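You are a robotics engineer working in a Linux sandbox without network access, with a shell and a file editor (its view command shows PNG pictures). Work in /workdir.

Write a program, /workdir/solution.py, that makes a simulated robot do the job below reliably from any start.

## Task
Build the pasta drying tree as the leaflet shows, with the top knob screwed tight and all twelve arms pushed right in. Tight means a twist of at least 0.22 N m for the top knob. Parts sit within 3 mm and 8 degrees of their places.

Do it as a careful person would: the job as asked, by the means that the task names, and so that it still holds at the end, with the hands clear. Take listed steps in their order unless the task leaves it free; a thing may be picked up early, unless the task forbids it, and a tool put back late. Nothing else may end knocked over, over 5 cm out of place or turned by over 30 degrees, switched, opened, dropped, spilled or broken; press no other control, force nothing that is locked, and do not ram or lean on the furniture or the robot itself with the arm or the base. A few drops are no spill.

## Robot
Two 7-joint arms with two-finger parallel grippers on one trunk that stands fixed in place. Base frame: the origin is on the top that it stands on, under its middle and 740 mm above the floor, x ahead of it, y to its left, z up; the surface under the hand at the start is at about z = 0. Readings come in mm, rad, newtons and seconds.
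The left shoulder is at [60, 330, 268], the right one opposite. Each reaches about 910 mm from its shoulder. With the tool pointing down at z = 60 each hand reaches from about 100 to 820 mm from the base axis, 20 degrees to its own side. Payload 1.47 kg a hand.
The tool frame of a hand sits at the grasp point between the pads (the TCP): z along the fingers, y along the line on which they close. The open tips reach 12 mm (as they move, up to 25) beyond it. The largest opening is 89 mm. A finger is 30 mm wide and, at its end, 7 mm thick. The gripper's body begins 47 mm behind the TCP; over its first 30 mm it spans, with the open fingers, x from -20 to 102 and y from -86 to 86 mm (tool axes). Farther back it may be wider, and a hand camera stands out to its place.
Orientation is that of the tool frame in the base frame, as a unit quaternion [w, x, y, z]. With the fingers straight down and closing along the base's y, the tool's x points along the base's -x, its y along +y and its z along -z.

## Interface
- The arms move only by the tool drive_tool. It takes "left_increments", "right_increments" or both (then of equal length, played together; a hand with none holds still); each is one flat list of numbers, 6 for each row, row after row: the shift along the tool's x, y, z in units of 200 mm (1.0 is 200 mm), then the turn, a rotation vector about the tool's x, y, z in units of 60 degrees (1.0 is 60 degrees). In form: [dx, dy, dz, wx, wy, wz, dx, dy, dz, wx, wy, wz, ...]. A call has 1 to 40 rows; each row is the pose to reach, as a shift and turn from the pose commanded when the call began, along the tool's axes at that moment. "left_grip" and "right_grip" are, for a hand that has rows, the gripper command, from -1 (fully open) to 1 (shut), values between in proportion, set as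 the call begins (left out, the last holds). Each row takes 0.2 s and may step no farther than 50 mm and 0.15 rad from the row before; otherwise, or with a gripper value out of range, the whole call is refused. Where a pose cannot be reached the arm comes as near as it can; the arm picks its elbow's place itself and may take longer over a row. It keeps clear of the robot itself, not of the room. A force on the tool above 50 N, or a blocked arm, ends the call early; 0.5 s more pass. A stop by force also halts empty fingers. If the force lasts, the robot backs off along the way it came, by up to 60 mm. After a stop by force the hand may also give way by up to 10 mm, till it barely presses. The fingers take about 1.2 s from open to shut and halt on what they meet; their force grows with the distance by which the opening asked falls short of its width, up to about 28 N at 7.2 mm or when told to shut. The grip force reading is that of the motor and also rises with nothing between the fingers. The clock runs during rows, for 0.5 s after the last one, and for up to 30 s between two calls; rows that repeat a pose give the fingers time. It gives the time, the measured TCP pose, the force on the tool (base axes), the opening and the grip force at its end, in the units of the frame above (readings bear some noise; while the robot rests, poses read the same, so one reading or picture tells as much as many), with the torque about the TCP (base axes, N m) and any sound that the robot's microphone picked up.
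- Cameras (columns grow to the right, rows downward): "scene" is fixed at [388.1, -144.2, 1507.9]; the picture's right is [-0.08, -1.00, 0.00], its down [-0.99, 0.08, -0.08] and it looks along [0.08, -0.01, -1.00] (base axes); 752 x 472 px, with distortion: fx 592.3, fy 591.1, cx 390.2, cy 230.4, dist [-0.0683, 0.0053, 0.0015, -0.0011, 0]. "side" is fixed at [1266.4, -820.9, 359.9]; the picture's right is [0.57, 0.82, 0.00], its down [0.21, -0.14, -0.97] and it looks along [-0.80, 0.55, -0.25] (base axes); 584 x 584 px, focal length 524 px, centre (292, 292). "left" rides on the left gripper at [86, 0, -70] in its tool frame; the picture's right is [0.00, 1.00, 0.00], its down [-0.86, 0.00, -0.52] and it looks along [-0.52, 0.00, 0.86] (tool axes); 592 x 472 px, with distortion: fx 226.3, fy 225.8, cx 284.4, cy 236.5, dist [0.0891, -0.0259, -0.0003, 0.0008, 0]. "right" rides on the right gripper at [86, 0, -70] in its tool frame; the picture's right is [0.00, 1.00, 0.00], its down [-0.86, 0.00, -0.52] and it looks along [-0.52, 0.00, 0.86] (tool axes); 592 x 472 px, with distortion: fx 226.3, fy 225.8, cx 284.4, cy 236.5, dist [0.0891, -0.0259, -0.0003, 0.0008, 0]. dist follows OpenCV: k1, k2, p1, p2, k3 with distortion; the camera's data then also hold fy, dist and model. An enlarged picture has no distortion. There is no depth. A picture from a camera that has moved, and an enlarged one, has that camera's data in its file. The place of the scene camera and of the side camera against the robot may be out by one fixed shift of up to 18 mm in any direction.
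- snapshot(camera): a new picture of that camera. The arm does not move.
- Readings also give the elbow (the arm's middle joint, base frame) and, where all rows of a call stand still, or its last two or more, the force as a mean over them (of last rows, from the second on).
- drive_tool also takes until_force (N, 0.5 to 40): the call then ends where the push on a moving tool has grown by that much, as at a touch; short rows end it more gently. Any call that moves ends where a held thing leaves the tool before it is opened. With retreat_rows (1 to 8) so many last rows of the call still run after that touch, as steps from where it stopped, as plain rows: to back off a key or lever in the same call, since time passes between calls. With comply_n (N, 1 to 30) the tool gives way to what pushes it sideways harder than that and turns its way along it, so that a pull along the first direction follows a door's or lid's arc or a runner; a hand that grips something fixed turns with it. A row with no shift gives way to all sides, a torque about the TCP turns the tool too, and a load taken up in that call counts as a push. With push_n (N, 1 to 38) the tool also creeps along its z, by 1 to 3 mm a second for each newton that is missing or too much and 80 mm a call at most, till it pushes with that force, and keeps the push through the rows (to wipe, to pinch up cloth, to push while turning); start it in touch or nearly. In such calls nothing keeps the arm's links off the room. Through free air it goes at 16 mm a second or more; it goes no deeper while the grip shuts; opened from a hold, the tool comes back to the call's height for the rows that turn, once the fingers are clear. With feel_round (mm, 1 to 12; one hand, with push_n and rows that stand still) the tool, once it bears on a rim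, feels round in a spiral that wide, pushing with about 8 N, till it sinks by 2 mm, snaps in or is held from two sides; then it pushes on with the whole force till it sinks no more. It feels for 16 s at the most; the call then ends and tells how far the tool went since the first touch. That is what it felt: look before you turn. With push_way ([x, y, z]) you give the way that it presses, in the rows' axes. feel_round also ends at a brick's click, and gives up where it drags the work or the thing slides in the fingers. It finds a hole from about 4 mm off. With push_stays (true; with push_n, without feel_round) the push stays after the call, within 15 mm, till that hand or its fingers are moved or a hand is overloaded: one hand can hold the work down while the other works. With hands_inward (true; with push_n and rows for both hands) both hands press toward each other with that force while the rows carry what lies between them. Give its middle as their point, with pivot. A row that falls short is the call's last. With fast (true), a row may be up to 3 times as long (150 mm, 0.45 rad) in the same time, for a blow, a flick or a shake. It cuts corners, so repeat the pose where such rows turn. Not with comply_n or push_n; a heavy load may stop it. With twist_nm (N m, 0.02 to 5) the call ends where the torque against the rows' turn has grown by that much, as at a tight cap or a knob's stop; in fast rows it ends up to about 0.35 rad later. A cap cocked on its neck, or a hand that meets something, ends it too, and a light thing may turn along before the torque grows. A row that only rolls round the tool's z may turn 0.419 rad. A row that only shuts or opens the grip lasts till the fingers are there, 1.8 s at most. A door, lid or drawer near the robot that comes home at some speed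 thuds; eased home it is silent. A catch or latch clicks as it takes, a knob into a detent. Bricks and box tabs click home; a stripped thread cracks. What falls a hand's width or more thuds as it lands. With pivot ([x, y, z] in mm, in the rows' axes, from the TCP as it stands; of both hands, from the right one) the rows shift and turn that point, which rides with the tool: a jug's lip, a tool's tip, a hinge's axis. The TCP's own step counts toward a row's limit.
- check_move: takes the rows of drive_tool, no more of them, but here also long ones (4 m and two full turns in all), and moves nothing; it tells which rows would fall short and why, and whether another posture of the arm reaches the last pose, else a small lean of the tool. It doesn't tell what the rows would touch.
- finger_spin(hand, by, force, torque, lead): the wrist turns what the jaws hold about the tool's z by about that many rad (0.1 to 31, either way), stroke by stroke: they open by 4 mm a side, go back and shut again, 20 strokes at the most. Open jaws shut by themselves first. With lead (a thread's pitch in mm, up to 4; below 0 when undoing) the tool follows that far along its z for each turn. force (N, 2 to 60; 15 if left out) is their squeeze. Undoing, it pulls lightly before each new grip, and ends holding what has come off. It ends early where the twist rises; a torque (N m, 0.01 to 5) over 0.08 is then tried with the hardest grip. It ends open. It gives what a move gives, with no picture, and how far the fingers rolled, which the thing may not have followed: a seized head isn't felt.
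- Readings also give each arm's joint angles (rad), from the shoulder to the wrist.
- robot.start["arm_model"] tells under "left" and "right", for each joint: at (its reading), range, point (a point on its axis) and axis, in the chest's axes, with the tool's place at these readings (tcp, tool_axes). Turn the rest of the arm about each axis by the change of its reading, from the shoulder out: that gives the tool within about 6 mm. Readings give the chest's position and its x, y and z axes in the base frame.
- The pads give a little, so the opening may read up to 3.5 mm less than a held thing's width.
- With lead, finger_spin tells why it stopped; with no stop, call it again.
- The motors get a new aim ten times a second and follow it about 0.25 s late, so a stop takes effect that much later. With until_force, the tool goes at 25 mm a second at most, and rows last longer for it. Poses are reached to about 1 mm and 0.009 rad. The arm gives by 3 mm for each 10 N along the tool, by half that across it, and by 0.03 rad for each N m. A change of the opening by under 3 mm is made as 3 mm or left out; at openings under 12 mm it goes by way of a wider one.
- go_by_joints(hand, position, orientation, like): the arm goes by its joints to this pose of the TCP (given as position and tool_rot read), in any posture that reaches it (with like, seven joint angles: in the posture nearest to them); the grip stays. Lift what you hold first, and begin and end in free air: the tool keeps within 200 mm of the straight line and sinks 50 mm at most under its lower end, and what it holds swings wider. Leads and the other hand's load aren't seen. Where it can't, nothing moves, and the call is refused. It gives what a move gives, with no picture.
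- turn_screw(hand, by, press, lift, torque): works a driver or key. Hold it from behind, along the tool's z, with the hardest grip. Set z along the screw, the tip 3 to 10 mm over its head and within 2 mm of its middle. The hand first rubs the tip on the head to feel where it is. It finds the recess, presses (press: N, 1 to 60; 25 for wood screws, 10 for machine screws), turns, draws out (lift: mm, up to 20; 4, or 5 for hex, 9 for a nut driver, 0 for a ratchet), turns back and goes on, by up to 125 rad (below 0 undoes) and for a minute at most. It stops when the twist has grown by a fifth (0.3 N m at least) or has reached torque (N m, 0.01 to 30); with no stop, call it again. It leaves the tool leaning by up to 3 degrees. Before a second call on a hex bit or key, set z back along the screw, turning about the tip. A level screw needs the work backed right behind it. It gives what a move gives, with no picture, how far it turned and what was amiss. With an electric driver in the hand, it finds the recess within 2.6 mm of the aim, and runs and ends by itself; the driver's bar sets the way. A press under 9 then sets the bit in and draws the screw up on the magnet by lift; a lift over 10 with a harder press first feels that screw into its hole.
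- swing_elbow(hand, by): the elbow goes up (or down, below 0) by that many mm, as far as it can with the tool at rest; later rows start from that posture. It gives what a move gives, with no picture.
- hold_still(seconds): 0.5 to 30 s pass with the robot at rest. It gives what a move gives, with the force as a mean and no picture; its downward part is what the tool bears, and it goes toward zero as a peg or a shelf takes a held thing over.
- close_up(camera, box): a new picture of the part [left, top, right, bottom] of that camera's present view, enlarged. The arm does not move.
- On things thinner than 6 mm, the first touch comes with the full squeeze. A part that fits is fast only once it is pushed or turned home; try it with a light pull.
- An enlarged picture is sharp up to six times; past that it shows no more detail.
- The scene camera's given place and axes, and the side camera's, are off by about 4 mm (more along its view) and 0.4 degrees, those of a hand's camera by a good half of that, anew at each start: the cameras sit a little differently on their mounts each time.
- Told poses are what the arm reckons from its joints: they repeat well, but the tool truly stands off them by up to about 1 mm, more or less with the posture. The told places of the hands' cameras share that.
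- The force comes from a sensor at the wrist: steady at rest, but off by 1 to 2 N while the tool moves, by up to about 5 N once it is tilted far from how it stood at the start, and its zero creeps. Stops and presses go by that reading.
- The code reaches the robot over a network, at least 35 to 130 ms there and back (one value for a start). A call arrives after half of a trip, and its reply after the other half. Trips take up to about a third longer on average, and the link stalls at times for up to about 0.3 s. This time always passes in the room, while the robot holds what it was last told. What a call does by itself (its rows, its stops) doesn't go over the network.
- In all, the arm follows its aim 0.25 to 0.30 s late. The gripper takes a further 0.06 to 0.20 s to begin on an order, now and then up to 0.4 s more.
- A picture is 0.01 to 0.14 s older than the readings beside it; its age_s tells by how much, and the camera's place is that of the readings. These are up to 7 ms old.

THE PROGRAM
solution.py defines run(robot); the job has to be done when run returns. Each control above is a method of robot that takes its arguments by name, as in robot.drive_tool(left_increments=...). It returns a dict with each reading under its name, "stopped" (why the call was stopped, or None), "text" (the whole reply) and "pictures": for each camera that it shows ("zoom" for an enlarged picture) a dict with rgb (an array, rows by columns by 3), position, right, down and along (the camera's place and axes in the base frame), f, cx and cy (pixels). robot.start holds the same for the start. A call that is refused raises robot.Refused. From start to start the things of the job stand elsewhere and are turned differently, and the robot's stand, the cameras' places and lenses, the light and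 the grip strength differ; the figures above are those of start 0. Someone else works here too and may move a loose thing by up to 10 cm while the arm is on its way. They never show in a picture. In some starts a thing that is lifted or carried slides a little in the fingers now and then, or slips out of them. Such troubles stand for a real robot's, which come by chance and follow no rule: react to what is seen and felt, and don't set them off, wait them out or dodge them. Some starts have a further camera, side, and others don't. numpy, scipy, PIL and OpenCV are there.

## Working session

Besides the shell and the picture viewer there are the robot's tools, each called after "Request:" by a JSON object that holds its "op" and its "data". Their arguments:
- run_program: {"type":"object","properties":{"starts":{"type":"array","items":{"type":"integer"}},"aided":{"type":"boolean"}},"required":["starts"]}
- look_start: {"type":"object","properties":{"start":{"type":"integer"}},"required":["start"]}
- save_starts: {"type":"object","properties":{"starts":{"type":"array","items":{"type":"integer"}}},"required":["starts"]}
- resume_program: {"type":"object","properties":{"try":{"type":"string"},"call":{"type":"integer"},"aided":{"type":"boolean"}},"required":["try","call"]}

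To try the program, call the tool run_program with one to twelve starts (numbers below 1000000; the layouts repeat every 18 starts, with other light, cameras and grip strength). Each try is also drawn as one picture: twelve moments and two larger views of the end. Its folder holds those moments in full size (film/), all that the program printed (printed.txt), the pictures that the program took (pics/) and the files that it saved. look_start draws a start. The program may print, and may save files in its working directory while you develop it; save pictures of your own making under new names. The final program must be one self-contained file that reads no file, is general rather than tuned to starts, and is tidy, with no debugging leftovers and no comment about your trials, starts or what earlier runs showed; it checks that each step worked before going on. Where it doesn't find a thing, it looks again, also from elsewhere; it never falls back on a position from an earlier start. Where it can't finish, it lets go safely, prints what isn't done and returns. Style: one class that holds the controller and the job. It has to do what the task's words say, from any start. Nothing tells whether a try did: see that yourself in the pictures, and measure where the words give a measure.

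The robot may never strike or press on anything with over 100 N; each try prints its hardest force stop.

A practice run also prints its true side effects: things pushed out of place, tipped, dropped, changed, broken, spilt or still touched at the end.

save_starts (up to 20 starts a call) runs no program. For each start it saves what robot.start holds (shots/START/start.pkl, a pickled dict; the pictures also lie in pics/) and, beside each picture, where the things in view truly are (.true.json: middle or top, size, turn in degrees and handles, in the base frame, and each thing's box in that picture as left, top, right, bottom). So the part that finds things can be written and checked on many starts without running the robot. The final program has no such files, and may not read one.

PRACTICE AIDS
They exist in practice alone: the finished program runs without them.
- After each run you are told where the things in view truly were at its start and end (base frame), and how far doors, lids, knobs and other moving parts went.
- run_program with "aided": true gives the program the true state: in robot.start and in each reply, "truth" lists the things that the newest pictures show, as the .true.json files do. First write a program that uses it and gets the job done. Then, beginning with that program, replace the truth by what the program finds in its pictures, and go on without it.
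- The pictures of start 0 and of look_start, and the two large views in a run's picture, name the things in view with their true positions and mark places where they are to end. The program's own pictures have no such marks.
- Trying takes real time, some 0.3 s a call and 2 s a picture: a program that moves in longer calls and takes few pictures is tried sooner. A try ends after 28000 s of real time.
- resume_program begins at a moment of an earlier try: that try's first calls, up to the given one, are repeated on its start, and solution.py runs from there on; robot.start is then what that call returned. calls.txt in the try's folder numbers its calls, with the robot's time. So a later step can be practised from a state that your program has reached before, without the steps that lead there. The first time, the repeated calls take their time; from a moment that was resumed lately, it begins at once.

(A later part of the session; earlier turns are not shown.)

```bash
cd /workdir && cat dev/vis.py dev/parts.py tmp/st.py
```

```text
import numpy as np, cv2, json
from scipy.ndimage import gaussian_filter1d
from scipy.spatial.transform import Rotation as Rot
def unit(v): v=np.asarray(v,float); return v/np.linalg.norm(v,axis=-1,keepdims=True)
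def pose(p=(0,0,0),R=None):
    T=np.eye(4); T[:3,3]=p
    if R is not None: T[:3,:3]=R
    return T
def turn(v): return pose(R=Rot.from_rotvec(v).as_matrix())
def nudge(x): return pose(x[:3],Rot.from_rotvec(x[3:6]).as_matrix())
def inv(T): return pose(-T[:3,:3].T@T[:3,3],T[:3,:3].T)
def put(T,P): return np.asarray(P,float)@T[:3,:3].T+T[:3,3]
def load(f):
    p=json.load(open(f[:-4]+'.json')); p={k:(np.array(v) if isinstance(v,list) else v) for k,v in p.items()}
    p['rgb']=cv2.imread(f)[...,::-1].copy(); return view(p)
def view(p):
    p=dict(p); u,_,v=np.linalg.svd(np.c_[p['right'],p['down'],p['along']]); p['T']=pose(p['position'],u@v)
    p['log']=np.log(cv2.GaussianBlur(p['rgb'].astype(np.float32),(0,0),0.7)+25); return p
def pix(p,C):
    z=np.maximum(C[...,2],1.); x=C[...,0]/z; y=C[...,1]/z
    if 'dist' in p:
        k1,k2,p1,p2,k3=p['dist']; r=np.minimum(x*x+y*y,3); s=1+k1*r+k2*r*r+k3*r**3
        x,y=x*s+2*p1*x*y+p2*(r+2*x*x), y*s+p1*(r+2*y*y)+2*p2*x*y
    return np.stack([p['cx']+p['f']*x,p['cy']+p.get('fy',p['f'])*y],-1)
def ring(r,sides,n=48,phase=0):
    if sides:
        a=np.arange(7)*np.pi/3+phase; V=np.c_[np.cos(a),np.sin(a),0*a]*r/np.cos(np.pi/6); s=np.linspace(.2,.8,n//6)
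        D=np.diff(V,axis=0); return (V[:6,None]+D[:,None]*s[:,None]).reshape(-1,3),np.repeat(unit(D),len(s),0)
    a=(np.arange(n)+.5)*2*np.pi/n; return np.c_[np.cos(a),np.sin(a),0*a]*r,np.c_[-np.sin(a),np.cos(a),0*a]
def outline(body,eye):
    """solids: z0,z1,r,fillet,sides ; holes: pose,r,sides. returns points, tangents"""
    P,D=[],[]; Z=np.array([0,0,1.])
    for z0,z1,r,f,sides in body['solids']:
        rho=np.hypot(*eye[:2]); az=np.arctan2(eye[1],eye[0]); zs=np.linspace(z0+f+.5,z1-f-.5,int(np.clip((z1-z0)/3,6,40)))
        if sides:
            a=np.arange(6)*np.pi/3; front=rho*np.cos(az-a-np.pi/6)>r; A=a[front!=np.roll(front,1)]; R=r/np.cos(np.pi/6)
        else: A=az+np.array([1,-1])*np.arccos(r/rho) if rho>r else []; R=r
        for a in A: P.append(np.c_[0*zs+R*np.cos(a),0*zs+R*np.sin(a),zs]); D.append(np.tile(Z,(len(zs),1)))
        for z,s in ((z0+f,-1),(z1-f,1)):
            p,t=ring(r-f,sides,48 if r<25 else 96); p[:,2]=z; out=np.cross(t,Z); n=unit(np.cross(t,eye-p)); n*=np.sign((n*(out+s*Z)).sum(1))[:,None]
            k=((n*out).sum(1)>-1e-3)&(n[:,2]*s>-1e-3); P.append((p+f*n)[k]); D.append(t[k])
    for T,r,sides in body.get('holes',()):
        p,t=ring(r,sides,36); p=put(T,p)
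        if unit(eye-T[:3,3])@T[:3,2]>0.25: P.append(p); D.append(t@T[:3,:3].T)
    P,D=np.vstack(P),np.vstack(D); k=np.ones(len(P),bool); V=eye-P
    for z0,z1,r,f,sides in body['solids']:
        e=.3+.4*f; vz=np.where(np.abs(V[:,2])<1e-6,1e-6,V[:,2]); t=np.sort([(z0+e-P[:,2])/vz,(z1-e-P[:,2])/vz],0)
        t0,t1=np.maximum(t[0],0),np.minimum(t[1],1); s=np.clip(-(P[:,:2]*V[:,:2]).sum(1)/(V[:,:2]**2).sum(1),t0,t1)
        k&=~((t0<t1)&(np.linalg.norm(P[:,:2]+s[:,None]*V[:,:2],axis=1)<r-e))
    return P[k],D[k]
def fit(scene,sigma,search=True,rounds=4,dbg=None):
    """scene(x)-> list of (body, camera-from-body, picture[, keep(C)])"""
    sigma=np.array(sigma,float); n=len(sigma); x=np.zeros(n); rng=np.random.default_rng(0)
    for it in range(rounds+2*search):
        terms=scene(x*sigma); moved=[scene((x+1e-3*e)*sigma) for e in np.eye(n)]; Js,Gs,info=[],[],[]
        wide=search and it<2
        for i,(body,T,p,*keep) in enumerate(terms):
            P,D=outline(body,inv(T)[:3,3]); C=put(T,P); u=pix(p,C); H,W=p['log'].shape[:2]
            k=(C[:,2]>20)&(u>4).all(1)&(u<[W-5,H-5]).all(1)
            if keep: k&=keep[0](C)
            P,D,u=P[k],D[k],u[k]; t=unit(pix(p,put(T,P+.1*D))-u); N=t[:,::-1]*[1,-1]
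            Js.append(np.stack([((pix(p,put(m[i][1],P))-u)*N).sum(1)*1e3 for m in moved],1)); info.append((p,u,t,N,P))
        J=np.vstack(Js); m=len(J)
        if m<8: return x*sigma,0.
        L=int(np.clip(2.5*np.linalg.norm(J,axis=1).max()*(1 if it==0 else .4),10,120)) if wide else 8
        s=np.arange(-L,L+1.)
        for p,u,t,N,P in info:
            if not len(u): continue
            g=0
            for a in (-2,0,2):
                M=((u+a*t)[:,None]+N[:,None]*s[:,None]).astype(np.float32); g=g+cv2.remap(p['log'],M,None,cv2.INTER_LINEAR,borderMode=cv2.BORDER_REPLICATE)/3
            Gs.append(np.linalg.norm(gaussian_filter1d(g,1.,axis=1,order=1,mode='nearest'),axis=2))
        G=np.vstack(Gs); E=G/(G+.05); ar=np.arange(m)
        if wide:
            mu=np.zeros(n); sd=1. if it==0 else .4; C=np.eye(n)*sd*sd
            for blur in (L/16,L/32,1,.7):
                B=gaussian_filter1d(E,max(blur,.7),axis=1); X=np.vstack([mu,rng.multivariate_normal(mu,C,1500)])
                sc=B[ar,np.clip(np.rint(X@J.T)+L,0,2*L).astype(int)].mean(1)-.002*((X+x)**2).sum(1)
                o=np.argsort(-sc)[:25]; mu=X[o[0]]; C=np.cov(X[o].T).reshape(n,n)*1.5+np.eye(n)*1e-6
            x=x+mu; continue
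        w=3 if it<rounds+2*search-2 else 2
        j=np.argmax((G*np.exp(-.5*(s/w)**2))[:,1:-1],1)+1
        for _ in range(2): j=np.clip(j+(G[ar,j+1]>G[ar,j])-(G[ar,j-1]>G[ar,j]).astype(int),1,2*L-1)
        a,b,c=G[ar,j-1],G[ar,j],G[ar,j+1]; d=s[j]+np.clip(.5*(a-c)/np.minimum(a-2*b+c,-1e-9),-.5,.5); q=E[ar,j]*(b>=np.maximum(a,c)); dx=np.zeros(n)
        for _ in range(4):
            r=d-J@dx; wt=q/(1+(r/(.5*w))**2)**2; A=(J.T*wt)@J+np.eye(n)*2; dx=np.linalg.solve(A,(J.T*wt)@d-2*x)
        x=x+dx
    r=d-J@dx; good=(np.abs(r)<1.5)&(q>.2)
    if dbg is not None:
        o=0
        for p,u,t,N,P in info:
            im=p.setdefault('dbg',p['rgb'][...,::-1].copy()); k=slice(o,o+len(u)); o+=len(u); dbg.append((P,r[k],q[k],u,N))
            for uu,g in zip(u,good[k]): cv2.circle(im,(int(round(uu[0])),int(round(uu[1]))),1,(0,255,0) if g else (255,0,255),-1)
    return x*sigma,good.mean()
from vis import *
def up(z,ph=0): return pose([0,0,z])@turn([0,0,ph])
FOOT=dict(solids=[(0,18,85,1,0),(18,44,18.8,1,0)],holes=[(up(44),8.4,6),(pose([62,0,46]),5.6,0)])
HUB=dict(solids=[(0,28,28.6,1,0)],holes=[(up(28),7.1,6)])
SPACER=dict(solids=[(0,20,15.8,.7,0)],holes=[(up(20),8.4,0)])
KNOB=dict(solids=[(0,13,12.7,.5,0),(13,30,17.6,5,0)])
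POST=dict(solids=[(0,25,7.8,1.5,6),(25,190.5,14,.7,0),(190.5,265,7,1.2,6),(265,275,3.8,1,0)])
WAND=dict(solids=[(0,149,5,1,0),(149,180,8,2,0)])
ARM=dict(solids=[(0,150,6,1,0)])
def lying(c,az,L): 
    a=np.radians(az); u=np.array([np.cos(a),np.sin(a),0]); y=np.array([0,0,1.]); return pose(np.array(c)-u*L/2,np.c_[np.cross(y,u),y,u])
def flat(c,yaw): return pose([c[0],c[1],c[2] if len(c)>2 else 0])@turn([0,0,np.radians(yaw)])
def rodgrip(s,lift,phi):
    f=np.radians(phi); z=np.array([0,-np.cos(f),-np.sin(f)]); x=np.array([0,np.sin(f),-np.cos(f)]); return pose([0,lift,s],np.c_[x,np.cross(z,x),z])
def yawof(T): return np.degrees(np.arctan2(T[1,0],T[0,0]))
def side(a,z,r=28.3):
    u=np.array([np.cos(a),np.sin(a),0]); y=np.array([0,0,1.]); return pose(u*r+y*z,np.c_[np.cross(y,u),y,u])
def tree(r=6.2):
    return dict(solids=[(44,209,14,.7,0),(209,237,28.7,1,0),(237,257,15.8,.7,0),(257,285,28.7,1,0),(285,298,12.7,.5,0),(298,315,17.6,4,0)],
     holes=[(side(np.radians(30+60*k),223),r,0) for k in range(6)]+[(side(np.radians(60*k),271),r,0) for k in range(6)])
TREE=tree()
def armgrip(s,lift,phi): return rodgrip(s,lift,phi)
import sys,pickle,time; sys.path.insert(0,'.'); sys.path.insert(0,'dev')
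from solution import *
import vis
def hand_mask(p):
    m=np.ones(p['rgb'].shape[:2],np.uint8)
    cv2.fillPoly(m,[np.array([(0,405),(100,345),(160,268),(205,268),(205,330),(150,405),(420,405),(362,330),(362,268),(410,268),(470,345),(592,405),(592,472),(0,472)])],0)
    return m
def stereo(a,b):
    base=b['T'][:3,3]-a['T'][:3,3]; x=unit(base); y=unit(np.cross(a['T'][:3,2],x)); R=np.c_[x,y,np.cross(x,y)]
    f,W,H,N=240.,640,500,112
    u,v=np.meshgrid(np.arange(-N,W)-W/2,np.arange(H)-H/2); rays=np.stack([u/f,v/f,np.ones_like(u)],-1)@R.T
    ims,ms=[],[]
    for p in (a,b):
        M=vis.pix(p,rays@p['T'][:3,:3]*100).astype(np.float32)
        ims.append(cv2.remap(cv2.GaussianBlur(p['rgb'],(0,0),.7),M,None,cv2.INTER_LINEAR)); ms.append(cv2.remap(hand_mask(p),M,None,cv2.INTER_NEAREST))
    d=cv2.StereoSGBM_create(0,N,5,P1=600,P2=4000,disp12MaxDiff=1,uniquenessRatio=10,speckleWindowSize=150,speckleRange=1,mode=cv2.STEREO_SGBM_MODE_HH).compute(*ims)/16.
    cols=np.clip(np.arange(W+N)-np.rint(d).astype(int),0,W+N-1)
    ok=(d>8)&(ms[0]>0)&(np.take_along_axis(ms[1],cols,1)>0)
    g=[cv2.cvtColor(i,cv2.COLOR_RGB2GRAY).astype(np.float32) for i in ims]
    g[1]=cv2.remap(g[1],(np.arange(W+N)-d).astype(np.float32),(v+H/2).astype(np.float32),cv2.INTER_LINEAR)
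    s=[cv2.Sobel(i,cv2.CV_32F,1,0)/8 for i in g]; B=lambda x:cv2.blur(x,(7,7))
    ncc=B(s[0]*s[1])/np.sqrt(B(s[0]**2)*B(s[1]**2)+1e-6)
    ok&=(ncc>.8)&(B(s[0]**2)>.3)
    P=a['T'][:3,3]+rays*(f*np.linalg.norm(base)/np.maximum(d,1))[...,None]
    return P,ok,ims[0]
if __name__=='__main__':
  rows=[]
  for s in (21,27,20,18):
    D=pickle.load(open(f'runs/013_start{s}/survey.pkl','rb'))
    W=[d for d in D if d['kind']=='wide']; row=[]; top=np.full((400,400,3),40,np.uint8); allP=[]
    for A,B in zip(W[::2],W[1::2]):
        t=time.time(); P,ok,im=stereo(vis.view(A['p']),vis.view(B['p']))
        c=cv2.applyColorMap(np.clip((P[...,2]+100)/600*255,0,255).astype(np.uint8),cv2.COLORMAP_JET); o=im[...,::-1]//2; o[ok]=c[ok]
        row.append(cv2.resize(o[:,112:],(380,297),interpolation=cv2.INTER_NEAREST)); allP.append(np.c_[P[ok],c[ok]])
    P=np.vstack(allP); P=P[(P[:,2]>-60)]; P=P[np.argsort(P[:,2])]; i=((1000-P[:,0])/4).astype(int); j=((600-P[:,1])/4).astype(int); k=(i>=0)&(i<400)&(j>=0)&(j<400); top[i[k],j[k]]=P[k,3:]
    for y in (330,-330): cv2.circle(top,((600-y)//4,(1000-60)//4),15,(255,255,255),1)
    if len(row)==5: row=row[:2]+row[3:]
    row=np.hstack(row); rows.append(np.hstack([np.vstack([row,np.zeros((103,row.shape[1],3),np.uint8)]),top])); print(time.time()-t)
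  cv2.imwrite('tmp/a.png',np.vstack(rows))
```

```bash
cd /workdir && cat tmp/lay.py tmp/p.sh tmp/mont.py; cat dev/lib.py; ls shots shots/0/pics; cat shots/0/pics/000_scene.true.json | head -c 3000
```

```text
import json,glob,numpy as np,cv2
ims=[]
for s in range(18):
    T={}
    for f in glob.glob(f'shots/{s}/pics/*.true.json'):
        for t in json.load(open(f))['things']: T[(t['name'],tuple(t['centre']))]=t
    im=np.full((330,300,3),255,np.uint8); k=.25
    P=lambda x,y:(int((400-y)*k),int((1000-x)*k))
    for y in (330,-330): cv2.circle(im,P(60,y),16,(0,0,0),1)
    for x in range(0,1000,200): cv2.line(im,P(x,400),P(x,-800),(230,230,230),1)
    for y in range(-800,400,200): cv2.line(im,P(-300,y),P(1000,y),(230,230,230),1)
    n=0
    for (nm,c),t in T.items():
        a=np.radians(t['yaw']); 
        if 'arm' in nm: u=np.array([np.cos(a),np.sin(a)])*75; cv2.line(im,P(*(c[:2]+u)),P(*(c[:2]-u)),(0,140,255) if c[2]>20 else (255,0,0),2); n+=1
        elif 'post' in nm or 'wand' in nm:
            u=np.array([-np.sin(a),np.cos(a)])*t['size'][2]/2; cv2.line(im,P(*(c[:2]+u)),P(*(c[:2]-u)),(0,160,0),5 if 'post' in nm else 2); cv2.circle(im,P(*(c[:2]+u)),4,(0,0,0),-1)
        else:
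            cv2.circle(im,P(*c[:2]),int(t['size'][0]/2*k),{'m':(150,150,150),'c':(0,0,255),'w':(0,0,60),'b':(0,200,200)}[nm[0]],-1)
            if 'foot' in nm: cv2.circle(im,P(*c[:2]),int(162*k),(150,150,150),1)
    cv2.putText(im,f'{s} n={n}',(3,12),0,.45,(0,0,0)); cv2.rectangle(im,(0,0),(299,329),(0,0,0)); ims.append(im)
cv2.imwrite('tmp/a.png',np.vstack([np.hstack(ims[i:i+6]) for i in (0,6,12)]))
#!/bin/bash
# p.sh run from to : compact print
d=$(ls -d /workdir/runs/* | tail -1); [ -n "$1" ] && d=$(ls -d /workdir/runs/$1*)
grep -v -e ' zoom ' -e '^   want' $d/printed.txt | sed -e 's/ q \[[^]]*\]//' -e 's/ None \[\]//' -e 's/^\([0-9]*\) [0-9.]*s /\1 /' | cut -c1-${W:-330} | sed -n "${2:-1},${3:-500}p"
#!/usr/bin/env python3
"""mont.py out cols [scale] files..."""
import sys, cv2, numpy as np, os
out=sys.argv[1]; cols=int(sys.argv[2]); sc=float(sys.argv[3]); fs=sys.argv[4:]
ims=[cv2.imread(f) for f in fs]
ims=[cv2.resize(i,None,fx=sc,fy=sc,interpolation=cv2.INTER_AREA if sc<1 else cv2.INTER_CUBIC) for i in ims]
H=max(i.shape[0] for i in ims); W=max(i.shape[1] for i in ims)
rows=(len(ims)+cols-1)//cols
o=np.zeros((H*rows,W*cols,3),np.uint8)
for k,im in enumerate(ims):
    cv2.putText(im,os.path.basename(fs[k])[:-4],(4,14),0,0.45,(0,255,255),1)
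    o[k//cols*H:k//cols*H+im.shape[0],k%cols*W:k%cols*W+im.shape[1]]=im
cv2.imwrite(out,o)
import numpy as np, cv2, pickle, time
from kin import *
from scipy.spatial.transform import Rotation as Rot
def q2R(q): return Rot.from_quat([q[1],q[2],q[3],q[0]]).as_matrix()
def R2q(R):
    x,y,z,w=Rot.from_matrix(R).as_quat(); return [w,x,y,z]
def rv(v): return Rot.from_rotvec(v).as_matrix()
def unit(v): v=np.asarray(v,float); return v/np.linalg.norm(v)
def down(xdeg,tilt=0):
    """tool down, tool x pointing to heading xdeg; tilt leans z toward +x (deg)"""
    a=np.radians(xdeg); x=np.array([np.cos(a),np.sin(a),0]); z=np.array([0,0,-1.]); 
    return np.c_[x,np.cross(z,x),z]@rv([0,np.radians(tilt),0])
def proj(p,P):
    P=np.atleast_2d(P)-p['position']
    x=P@p['right']/(P@p['along']); y=P@p['down']/(P@p['along'])
    if 'dist' in p:
        k1,k2,p1,p2,k3=p['dist']; r=x*x+y*y; s=1+k1*r+k2*r*r+k3*r**3
        x,y=x*s+2*p1*x*y+p2*(r+2*x*x), y*s+p1*(r+2*y*y)+2*p2*x*y
    return np.c_[p['cx']+p['f']*x,p['cy']+p.get('fy',p['f'])*y]
class Bot:
    def __init__(s,robot):
        s.r=robot; s.last=robot.start; s.cmd={h:s.pose(h) for h in('left','right')}
        s.pics=pickle.load(open('/workdir/shots/12/start.pkl','rb'))['pictures']; s.pics.update(robot.start.get('pictures') or {}); s.n=0
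    def pose(s,h): return np.array(s.last[h+'_position']),q2R(s.last[h+'_tool_rot'])
    def call(s,name,**k):
        t=time.time(); r=getattr(s.r,name)(**k); s.n+=1
        if 'left_position' in r: s.last=r
        s.pics.update(r.get('pictures') or {})
        s.dt=time.time()-t
        return r
    def rows(s,h,poses,step=40,ang=0.13):
        p0,R0=s.cmd[h]; out=[]; pp,Rp=p0,R0
        for p,R in poses:
            p=np.asarray(p,float); w=Rot.from_matrix(Rp.T@R).as_rotvec()
            n=max(1,int(np.ceil(max(np.linalg.norm(p-pp)/step,np.linalg.norm(w)/ang))))
            for i in range(1,n+1): out.append((pp+(p-pp)*i/n,Rp@rv(w*i/n)))
            pp,Rp=p,R
        return out
    def flat(s,h,rows):
        p0,R0=s.cmd[h]
        return [float(v) for p,R in rows for v in np.r_[R0.T@(p-p0)/200,Rot.from_matrix(R0.T@R).as_rotvec()/(np.pi/3)]]
    def move(s,h,p,R=None,grip=None,step=40,ang=0.13,hold=0,verbose=True,**k):
        R=s.cmd[h][1] if R is None else R
        rows=s.rows(h,[(p,R)],step,ang); rows+= [rows[-1]]*hold
        while rows:
            part,rows=rows[:40],rows[40:]
            kw={h+'_increments':s.flat(h,part)}
            if grip is not None: kw[h+'_grip']=grip
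            r=s.call('drive_tool',**kw,**k)
            s.cmd[h]=part[-1]
            if r['stopped'] or k or 'out of reach' in r['text']: 
                s.cmd[h]=s.pose(h)
                if r['stopped']: break
        if verbose: s.show(h,r,p)
        return r
    def show(s,h,r,p=None):
        print(s.n,f"{s.dt:.1f}s t={r['t']}",h,r[h+'_position'],'aim',None if p is None else np.round(p,1),'F',r[h+'_force'],'T',r[h+'_torque'],'op',r[h+'_opening'],r[h+'_grasp_force'],'q',r[h+'_joint angles'],r['stopped'],[l for l in r['text'].split('\n') if not l.startswith(('left_','right_','chest','t:','left joints','right joints'))],flush=True)
    def joints(s,h,p,R,like=None):
        k={} if like is None else {'like':[float(v) for v in like]}
        r=s.call('go_by_joints',hand=h,position=[float(v) for v in p],orientation=[float(v) for v in R2q(R)],**k)
        s.cmd[h]=s.pose(h); s.show(h,r,p); return r
    def snap(s,c): return s.call('snapshot',camera=c)['pictures'][c]
    def cam(s,c):
        p=dict(s.pics[c])
        if c in('left','right'):
            t,R=s.pose(c); a=np.radians(31.2)
            p.update(position=t+R@[86,0,-70],right=R@[0,1,0],down=R@[-np.cos(a),0,-np.sin(a)],along=R@[-np.sin(a),0,np.cos(a)])
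        return p
    def zoom(s,c,P,r):
        p=s.cam(c); u=proj(p,P)[0]; d=(np.asarray(P)-p['position'])@p['along']; h=r*p['f']/d
        H,W=p['rgb'].shape[:2]; w=h*W/H
        box=[max(0,u[0]-w),max(0,u[1]-h),min(W,u[0]+w),min(H,u[1]+h)]
        r=s.call('close_up',camera=c,box=[float(b) for b in box]); print(s.n,f'{s.dt:.1f}s zoom',c,np.round(box),r['text'])
        return r['pictures']['zoom']
    def go(s,h,p,R):
        q0=np.array(s.last[h+'_joint angles']); q=best(h,p,R,q0); print('   want',None if q is None else q.round(3).tolist())
        n=int(np.ceil(np.abs(q-q0).max()/1.0)); P=frames(h,q0+np.linspace(0,1,12)[:,None]*(q-q0))[0][:,7]; print('   path z',P[:,2].round())
        for i in range(1,n):
            qi=q0+(q-q0)*i/n; s.joints(h,*fk(h,qi),qi)
        return s.joints(h,p,R,q)
    def look(s,h,P,xdeg,tilt,dist,r,off=-0.25):
        R=down(xdeg,tilt); P=np.array(P,float)
        ray=R@unit([off,0,1]); p=P-dist*ray-R@[86,0,-70]
        s.go(h,p,R); return s.zoom(h,P,r)
    def T(s,h): return pose(*s.pose(h))
    def mv(s,h,T,**k): return s.move(h,T[:3,3],T[:3,:3],**k)
    def gt(s,h,T): return s.go(h,T[:3,3],T[:3,:3])
    def grip(s,h,w,hold=0): 
        return s.move(h,s.cmd[h][0],grip=1. if w<=0 else 1-w/44.6,hold=hold)
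    def shift(s,h,d,**k): return s.move(h,s.cmd[h][0]+np.array(d,float),**k)
    def see(s,h,body,T,sig,P=None,r=40,search=True,p=None,name=None):
        p=p or view(s.zoom(h,T[:3,3] if P is None else put(T,P),r))
        x,q=fit(lambda x:[(body,inv(p['T'])@T@nudge(x),p)],sig,search=search,dbg=[])
        cv2.imwrite(f'fit{s.n:03d}.png',p['dbg']); print('   fit',np.round(x[:3],2),np.round(np.degrees(x[3:]),2),round(q,2))
        return T@nudge(x),p
from parts import *
np.set_printoptions(precision=2,suppress=True,linewidth=200)
def tr(b,*names):
    b.snap('scene'); r=b.call('hold_still',seconds=.5)
    print([(t['name'],t['centre'],t['yaw'],t['tilt']) for t in r.get('truth',[]) if any(n in t['name'] for n in names) and (t['centre'][2]>30 or 'foot' in t['name'])])
def log(T): return np.r_[T[:3,3],np.degrees(Rot.from_matrix(T[:3,:3]).as_rotvec())]
DATA=[]
def both(b,C,hold=1,grip=None):
    kw={}
    for h in C:
        L=C[h] if isinstance(C[h],list) else [C[h]]
        rows=[(T[:3,3],T[:3,:3]) for T in L+[L[-1]]*hold]; kw[h+'_increments']=b.flat(h,rows); b.cmd[h]=rows[-1]
        if grip is not None: kw[h+'_grip']=1-grip/44.6
    r=b.call('drive_tool',**kw)
    for h in C: DATA.append(dict(h=h,n=b.n,cmd=pose(*b.cmd[h]),T=b.T(h),q=r[h+'_joint angles'],F=r[h+'_force'],M=r[h+'_torque']))
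    pickle.dump(DATA,open('data.pkl','wb'))
    extra=[l for l in r['text'].split('\n') if not l.startswith(('left_','right_','chest','t:','left joints','right joints'))]
    if r['stopped'] or extra: print(r['stopped'],extra)
    return r
shots:
0
1
10
11
12
13
14
15
16
17
2
3
4
5
6
7
8
9

shots/0/pics:
000_left.json
000_left.png
000_left.true.json
000_right.json
000_right.png
000_right.true.json
000_scene.json
000_scene.png
000_scene.true.json
000_side.json
000_side.png
000_side.true.json
{"time_s": 0.0, "things": [{"name": "marble foot", "centre": [405.0, -214.0, 22.0], "size": [170.0, 170.0, 44.0], "yaw": -43.0, "tilt": 0, "foot_top_z": [0.0, 44.0], "box": [381, 232, 448, 299]}, {"name": "beech post", "centre": [556.0, -63.0, 30.0], "size": [28.0, 28.0, 275.0], "yaw": 51.0, "tilt": 90, "foot_top_z": [15.0, 45.0], "box": [318, 165, 383, 256]}, {"name": "noodle wand", "centre": [536.0, -115.0, 21.0], "size": [16.0, 16.0, 180.0], "yaw": 51.0, "tilt": 90, "foot_top_z": [12.0, 30.0], "box": [349, 188, 393, 248]}, {"name": "beech spacer", "centre": [133.0, -224.0, 10.0], "size": [32.0, 30.0, 20.0], "yaw": 109.0, "tilt": 0, "foot_top_z": [0.0, 20.0], "box": [420, 366, 434, 381]}, {"name": "cherry hub", "centre": [610.0, -290.0, 14.0], "size": [57.0, 58.0, 28.0], "yaw": -73.0, "tilt": 0, "foot_top_z": [0.0, 28.0], "box": [426, 172, 449, 196]}, {"name": "drying arm", "centre": [725.0, -387.0, 22.0], "size": [150.0, 12.0, 12.0], "yaw": 160.0, "tilt": 5, "foot_top_z": [15.0, 29.0], "box": [462, 108, 480, 164]}, {"name": "drying arm", "centre": [713.0, -421.0, 22.0], "size": [150.0, 12.0, 12.0], "yaw": 160.0, "tilt": 5, "foot_top_z": [15.0, 29.0], "box": [474, 112, 493, 169]}, {"name": "drying arm", "centre": [701.0, -456.0, 22.0], "size": [150.0, 12.0, 12.0], "yaw": 160.0, "tilt":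 5, "foot_top_z": [15.0, 29.0], "box": [489, 116, 507, 172]}, {"name": "drying arm", "centre": [689.0, -490.0, 22.0], "size": [150.0, 12.0, 12.0], "yaw": 160.0, "tilt": 5, "foot_top_z": [15.0, 29.0], "box": [503, 119, 521, 176]}, {"name": "drying arm", "centre": [677.0, -523.0, 22.0], "size": [150.0, 12.0, 12.0], "yaw": 160.0, "tilt": 5, "foot_top_z": [15.0, 29.0], "box": [515, 123, 534, 179]}, {"name": "drying arm", "centre": [665.0, -557.0, 22.0], "size": [150.0, 12.0, 12.0], "yaw": 160.0, "tilt": 5, "foot_top_z": [15.0, 29.0], "box": [529, 126, 547, 182]}, {"name": "walnut hub", "centre": [511.0, -436.0, 14.0], "size": [58.0, 57.0, 28.0], "yaw": -1.0, "tilt": 0, "foot_top_z": [0.0, 28.0], "box": [485, 205, 507, 224]}, {"name": "drying arm", "centre": [394.0, 163.0, 6.0], "size": [150.0, 12.0, 12.0], "yaw": -10.0, "tilt": 34, "foot_top_z": [-2.0, 14.0], "box": [261, 277, 270, 312]}, {"name": "drying arm", "centre": [328.0, 107.0, 22.0], "size": [150.0, 12.0, 12.0], "yaw": 155.0, "tilt": 5, "foot_top_z": [15.0, 29.0], "box": [276, 279, 301, 336]}, {"name": "drying arm", "centre": [312.0, 74.0, 22.0], "size": [150.0, 12.0, 12.0], "yaw": 155.0, "tilt": 5, "foot_top_z": [15.0, 29.0], "box": [290, 283, 315, 341]}, {"name": "drying arm", "centre": [297.0, 41.0, 22.0], "size": [150.0, 12.0, 12.0], "yaw": 155.0, "tilt": 5, "foot_top_z": [15.0, 29.0], "box": [304, 288, 329, 346]}]}
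```

View /workdir/tmp/scenes0.png

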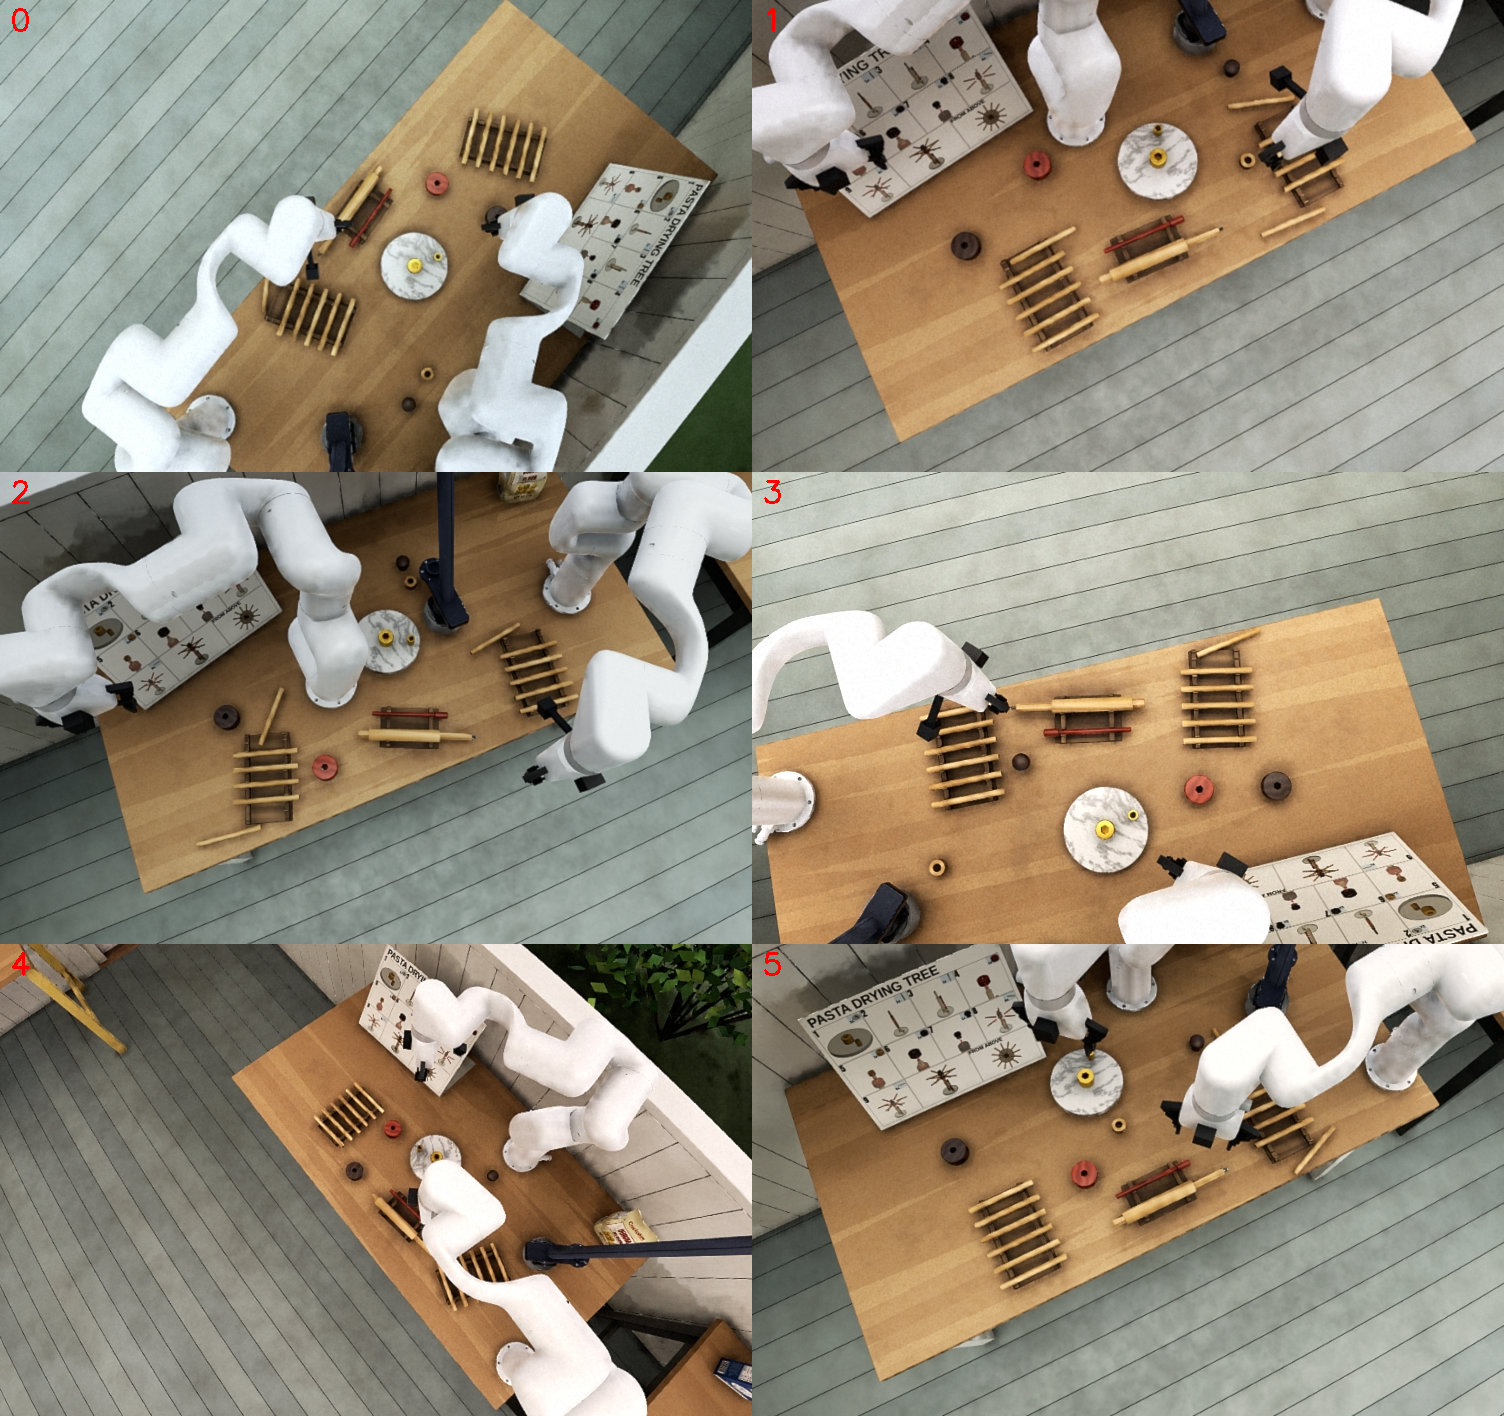

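View /workdir/tmp/a.png

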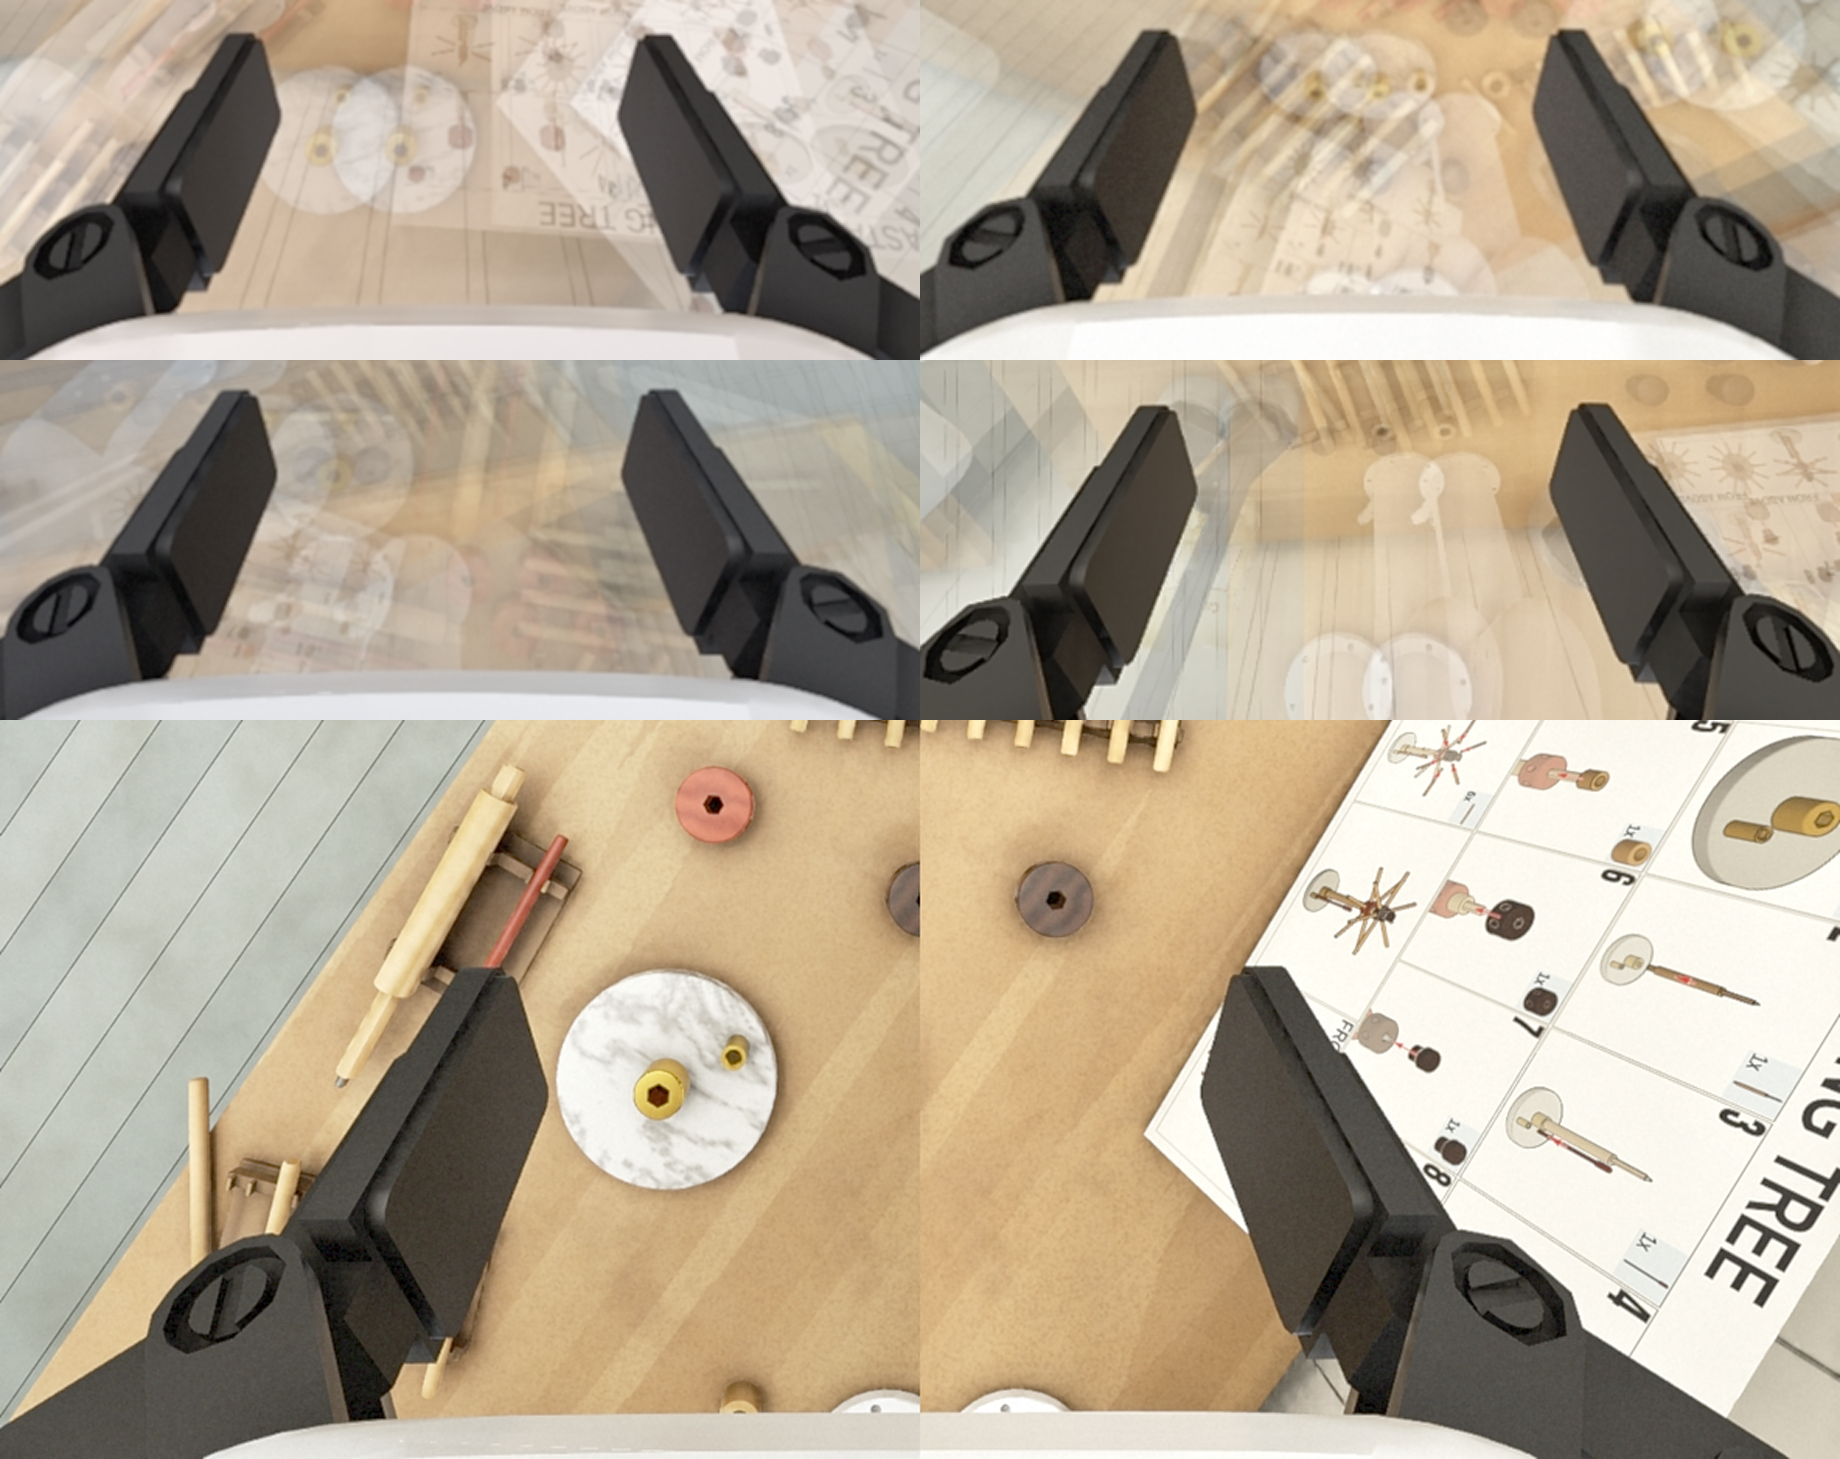

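```bash
cd /workdir && python tmp/lay.py && cp tmp/a.png tmp/lay.png && python tmp/mont.py tmp/b.png 2 0.62 tmp/scenes1.png tmp/scenes2.png
```

```text
(no output)
```

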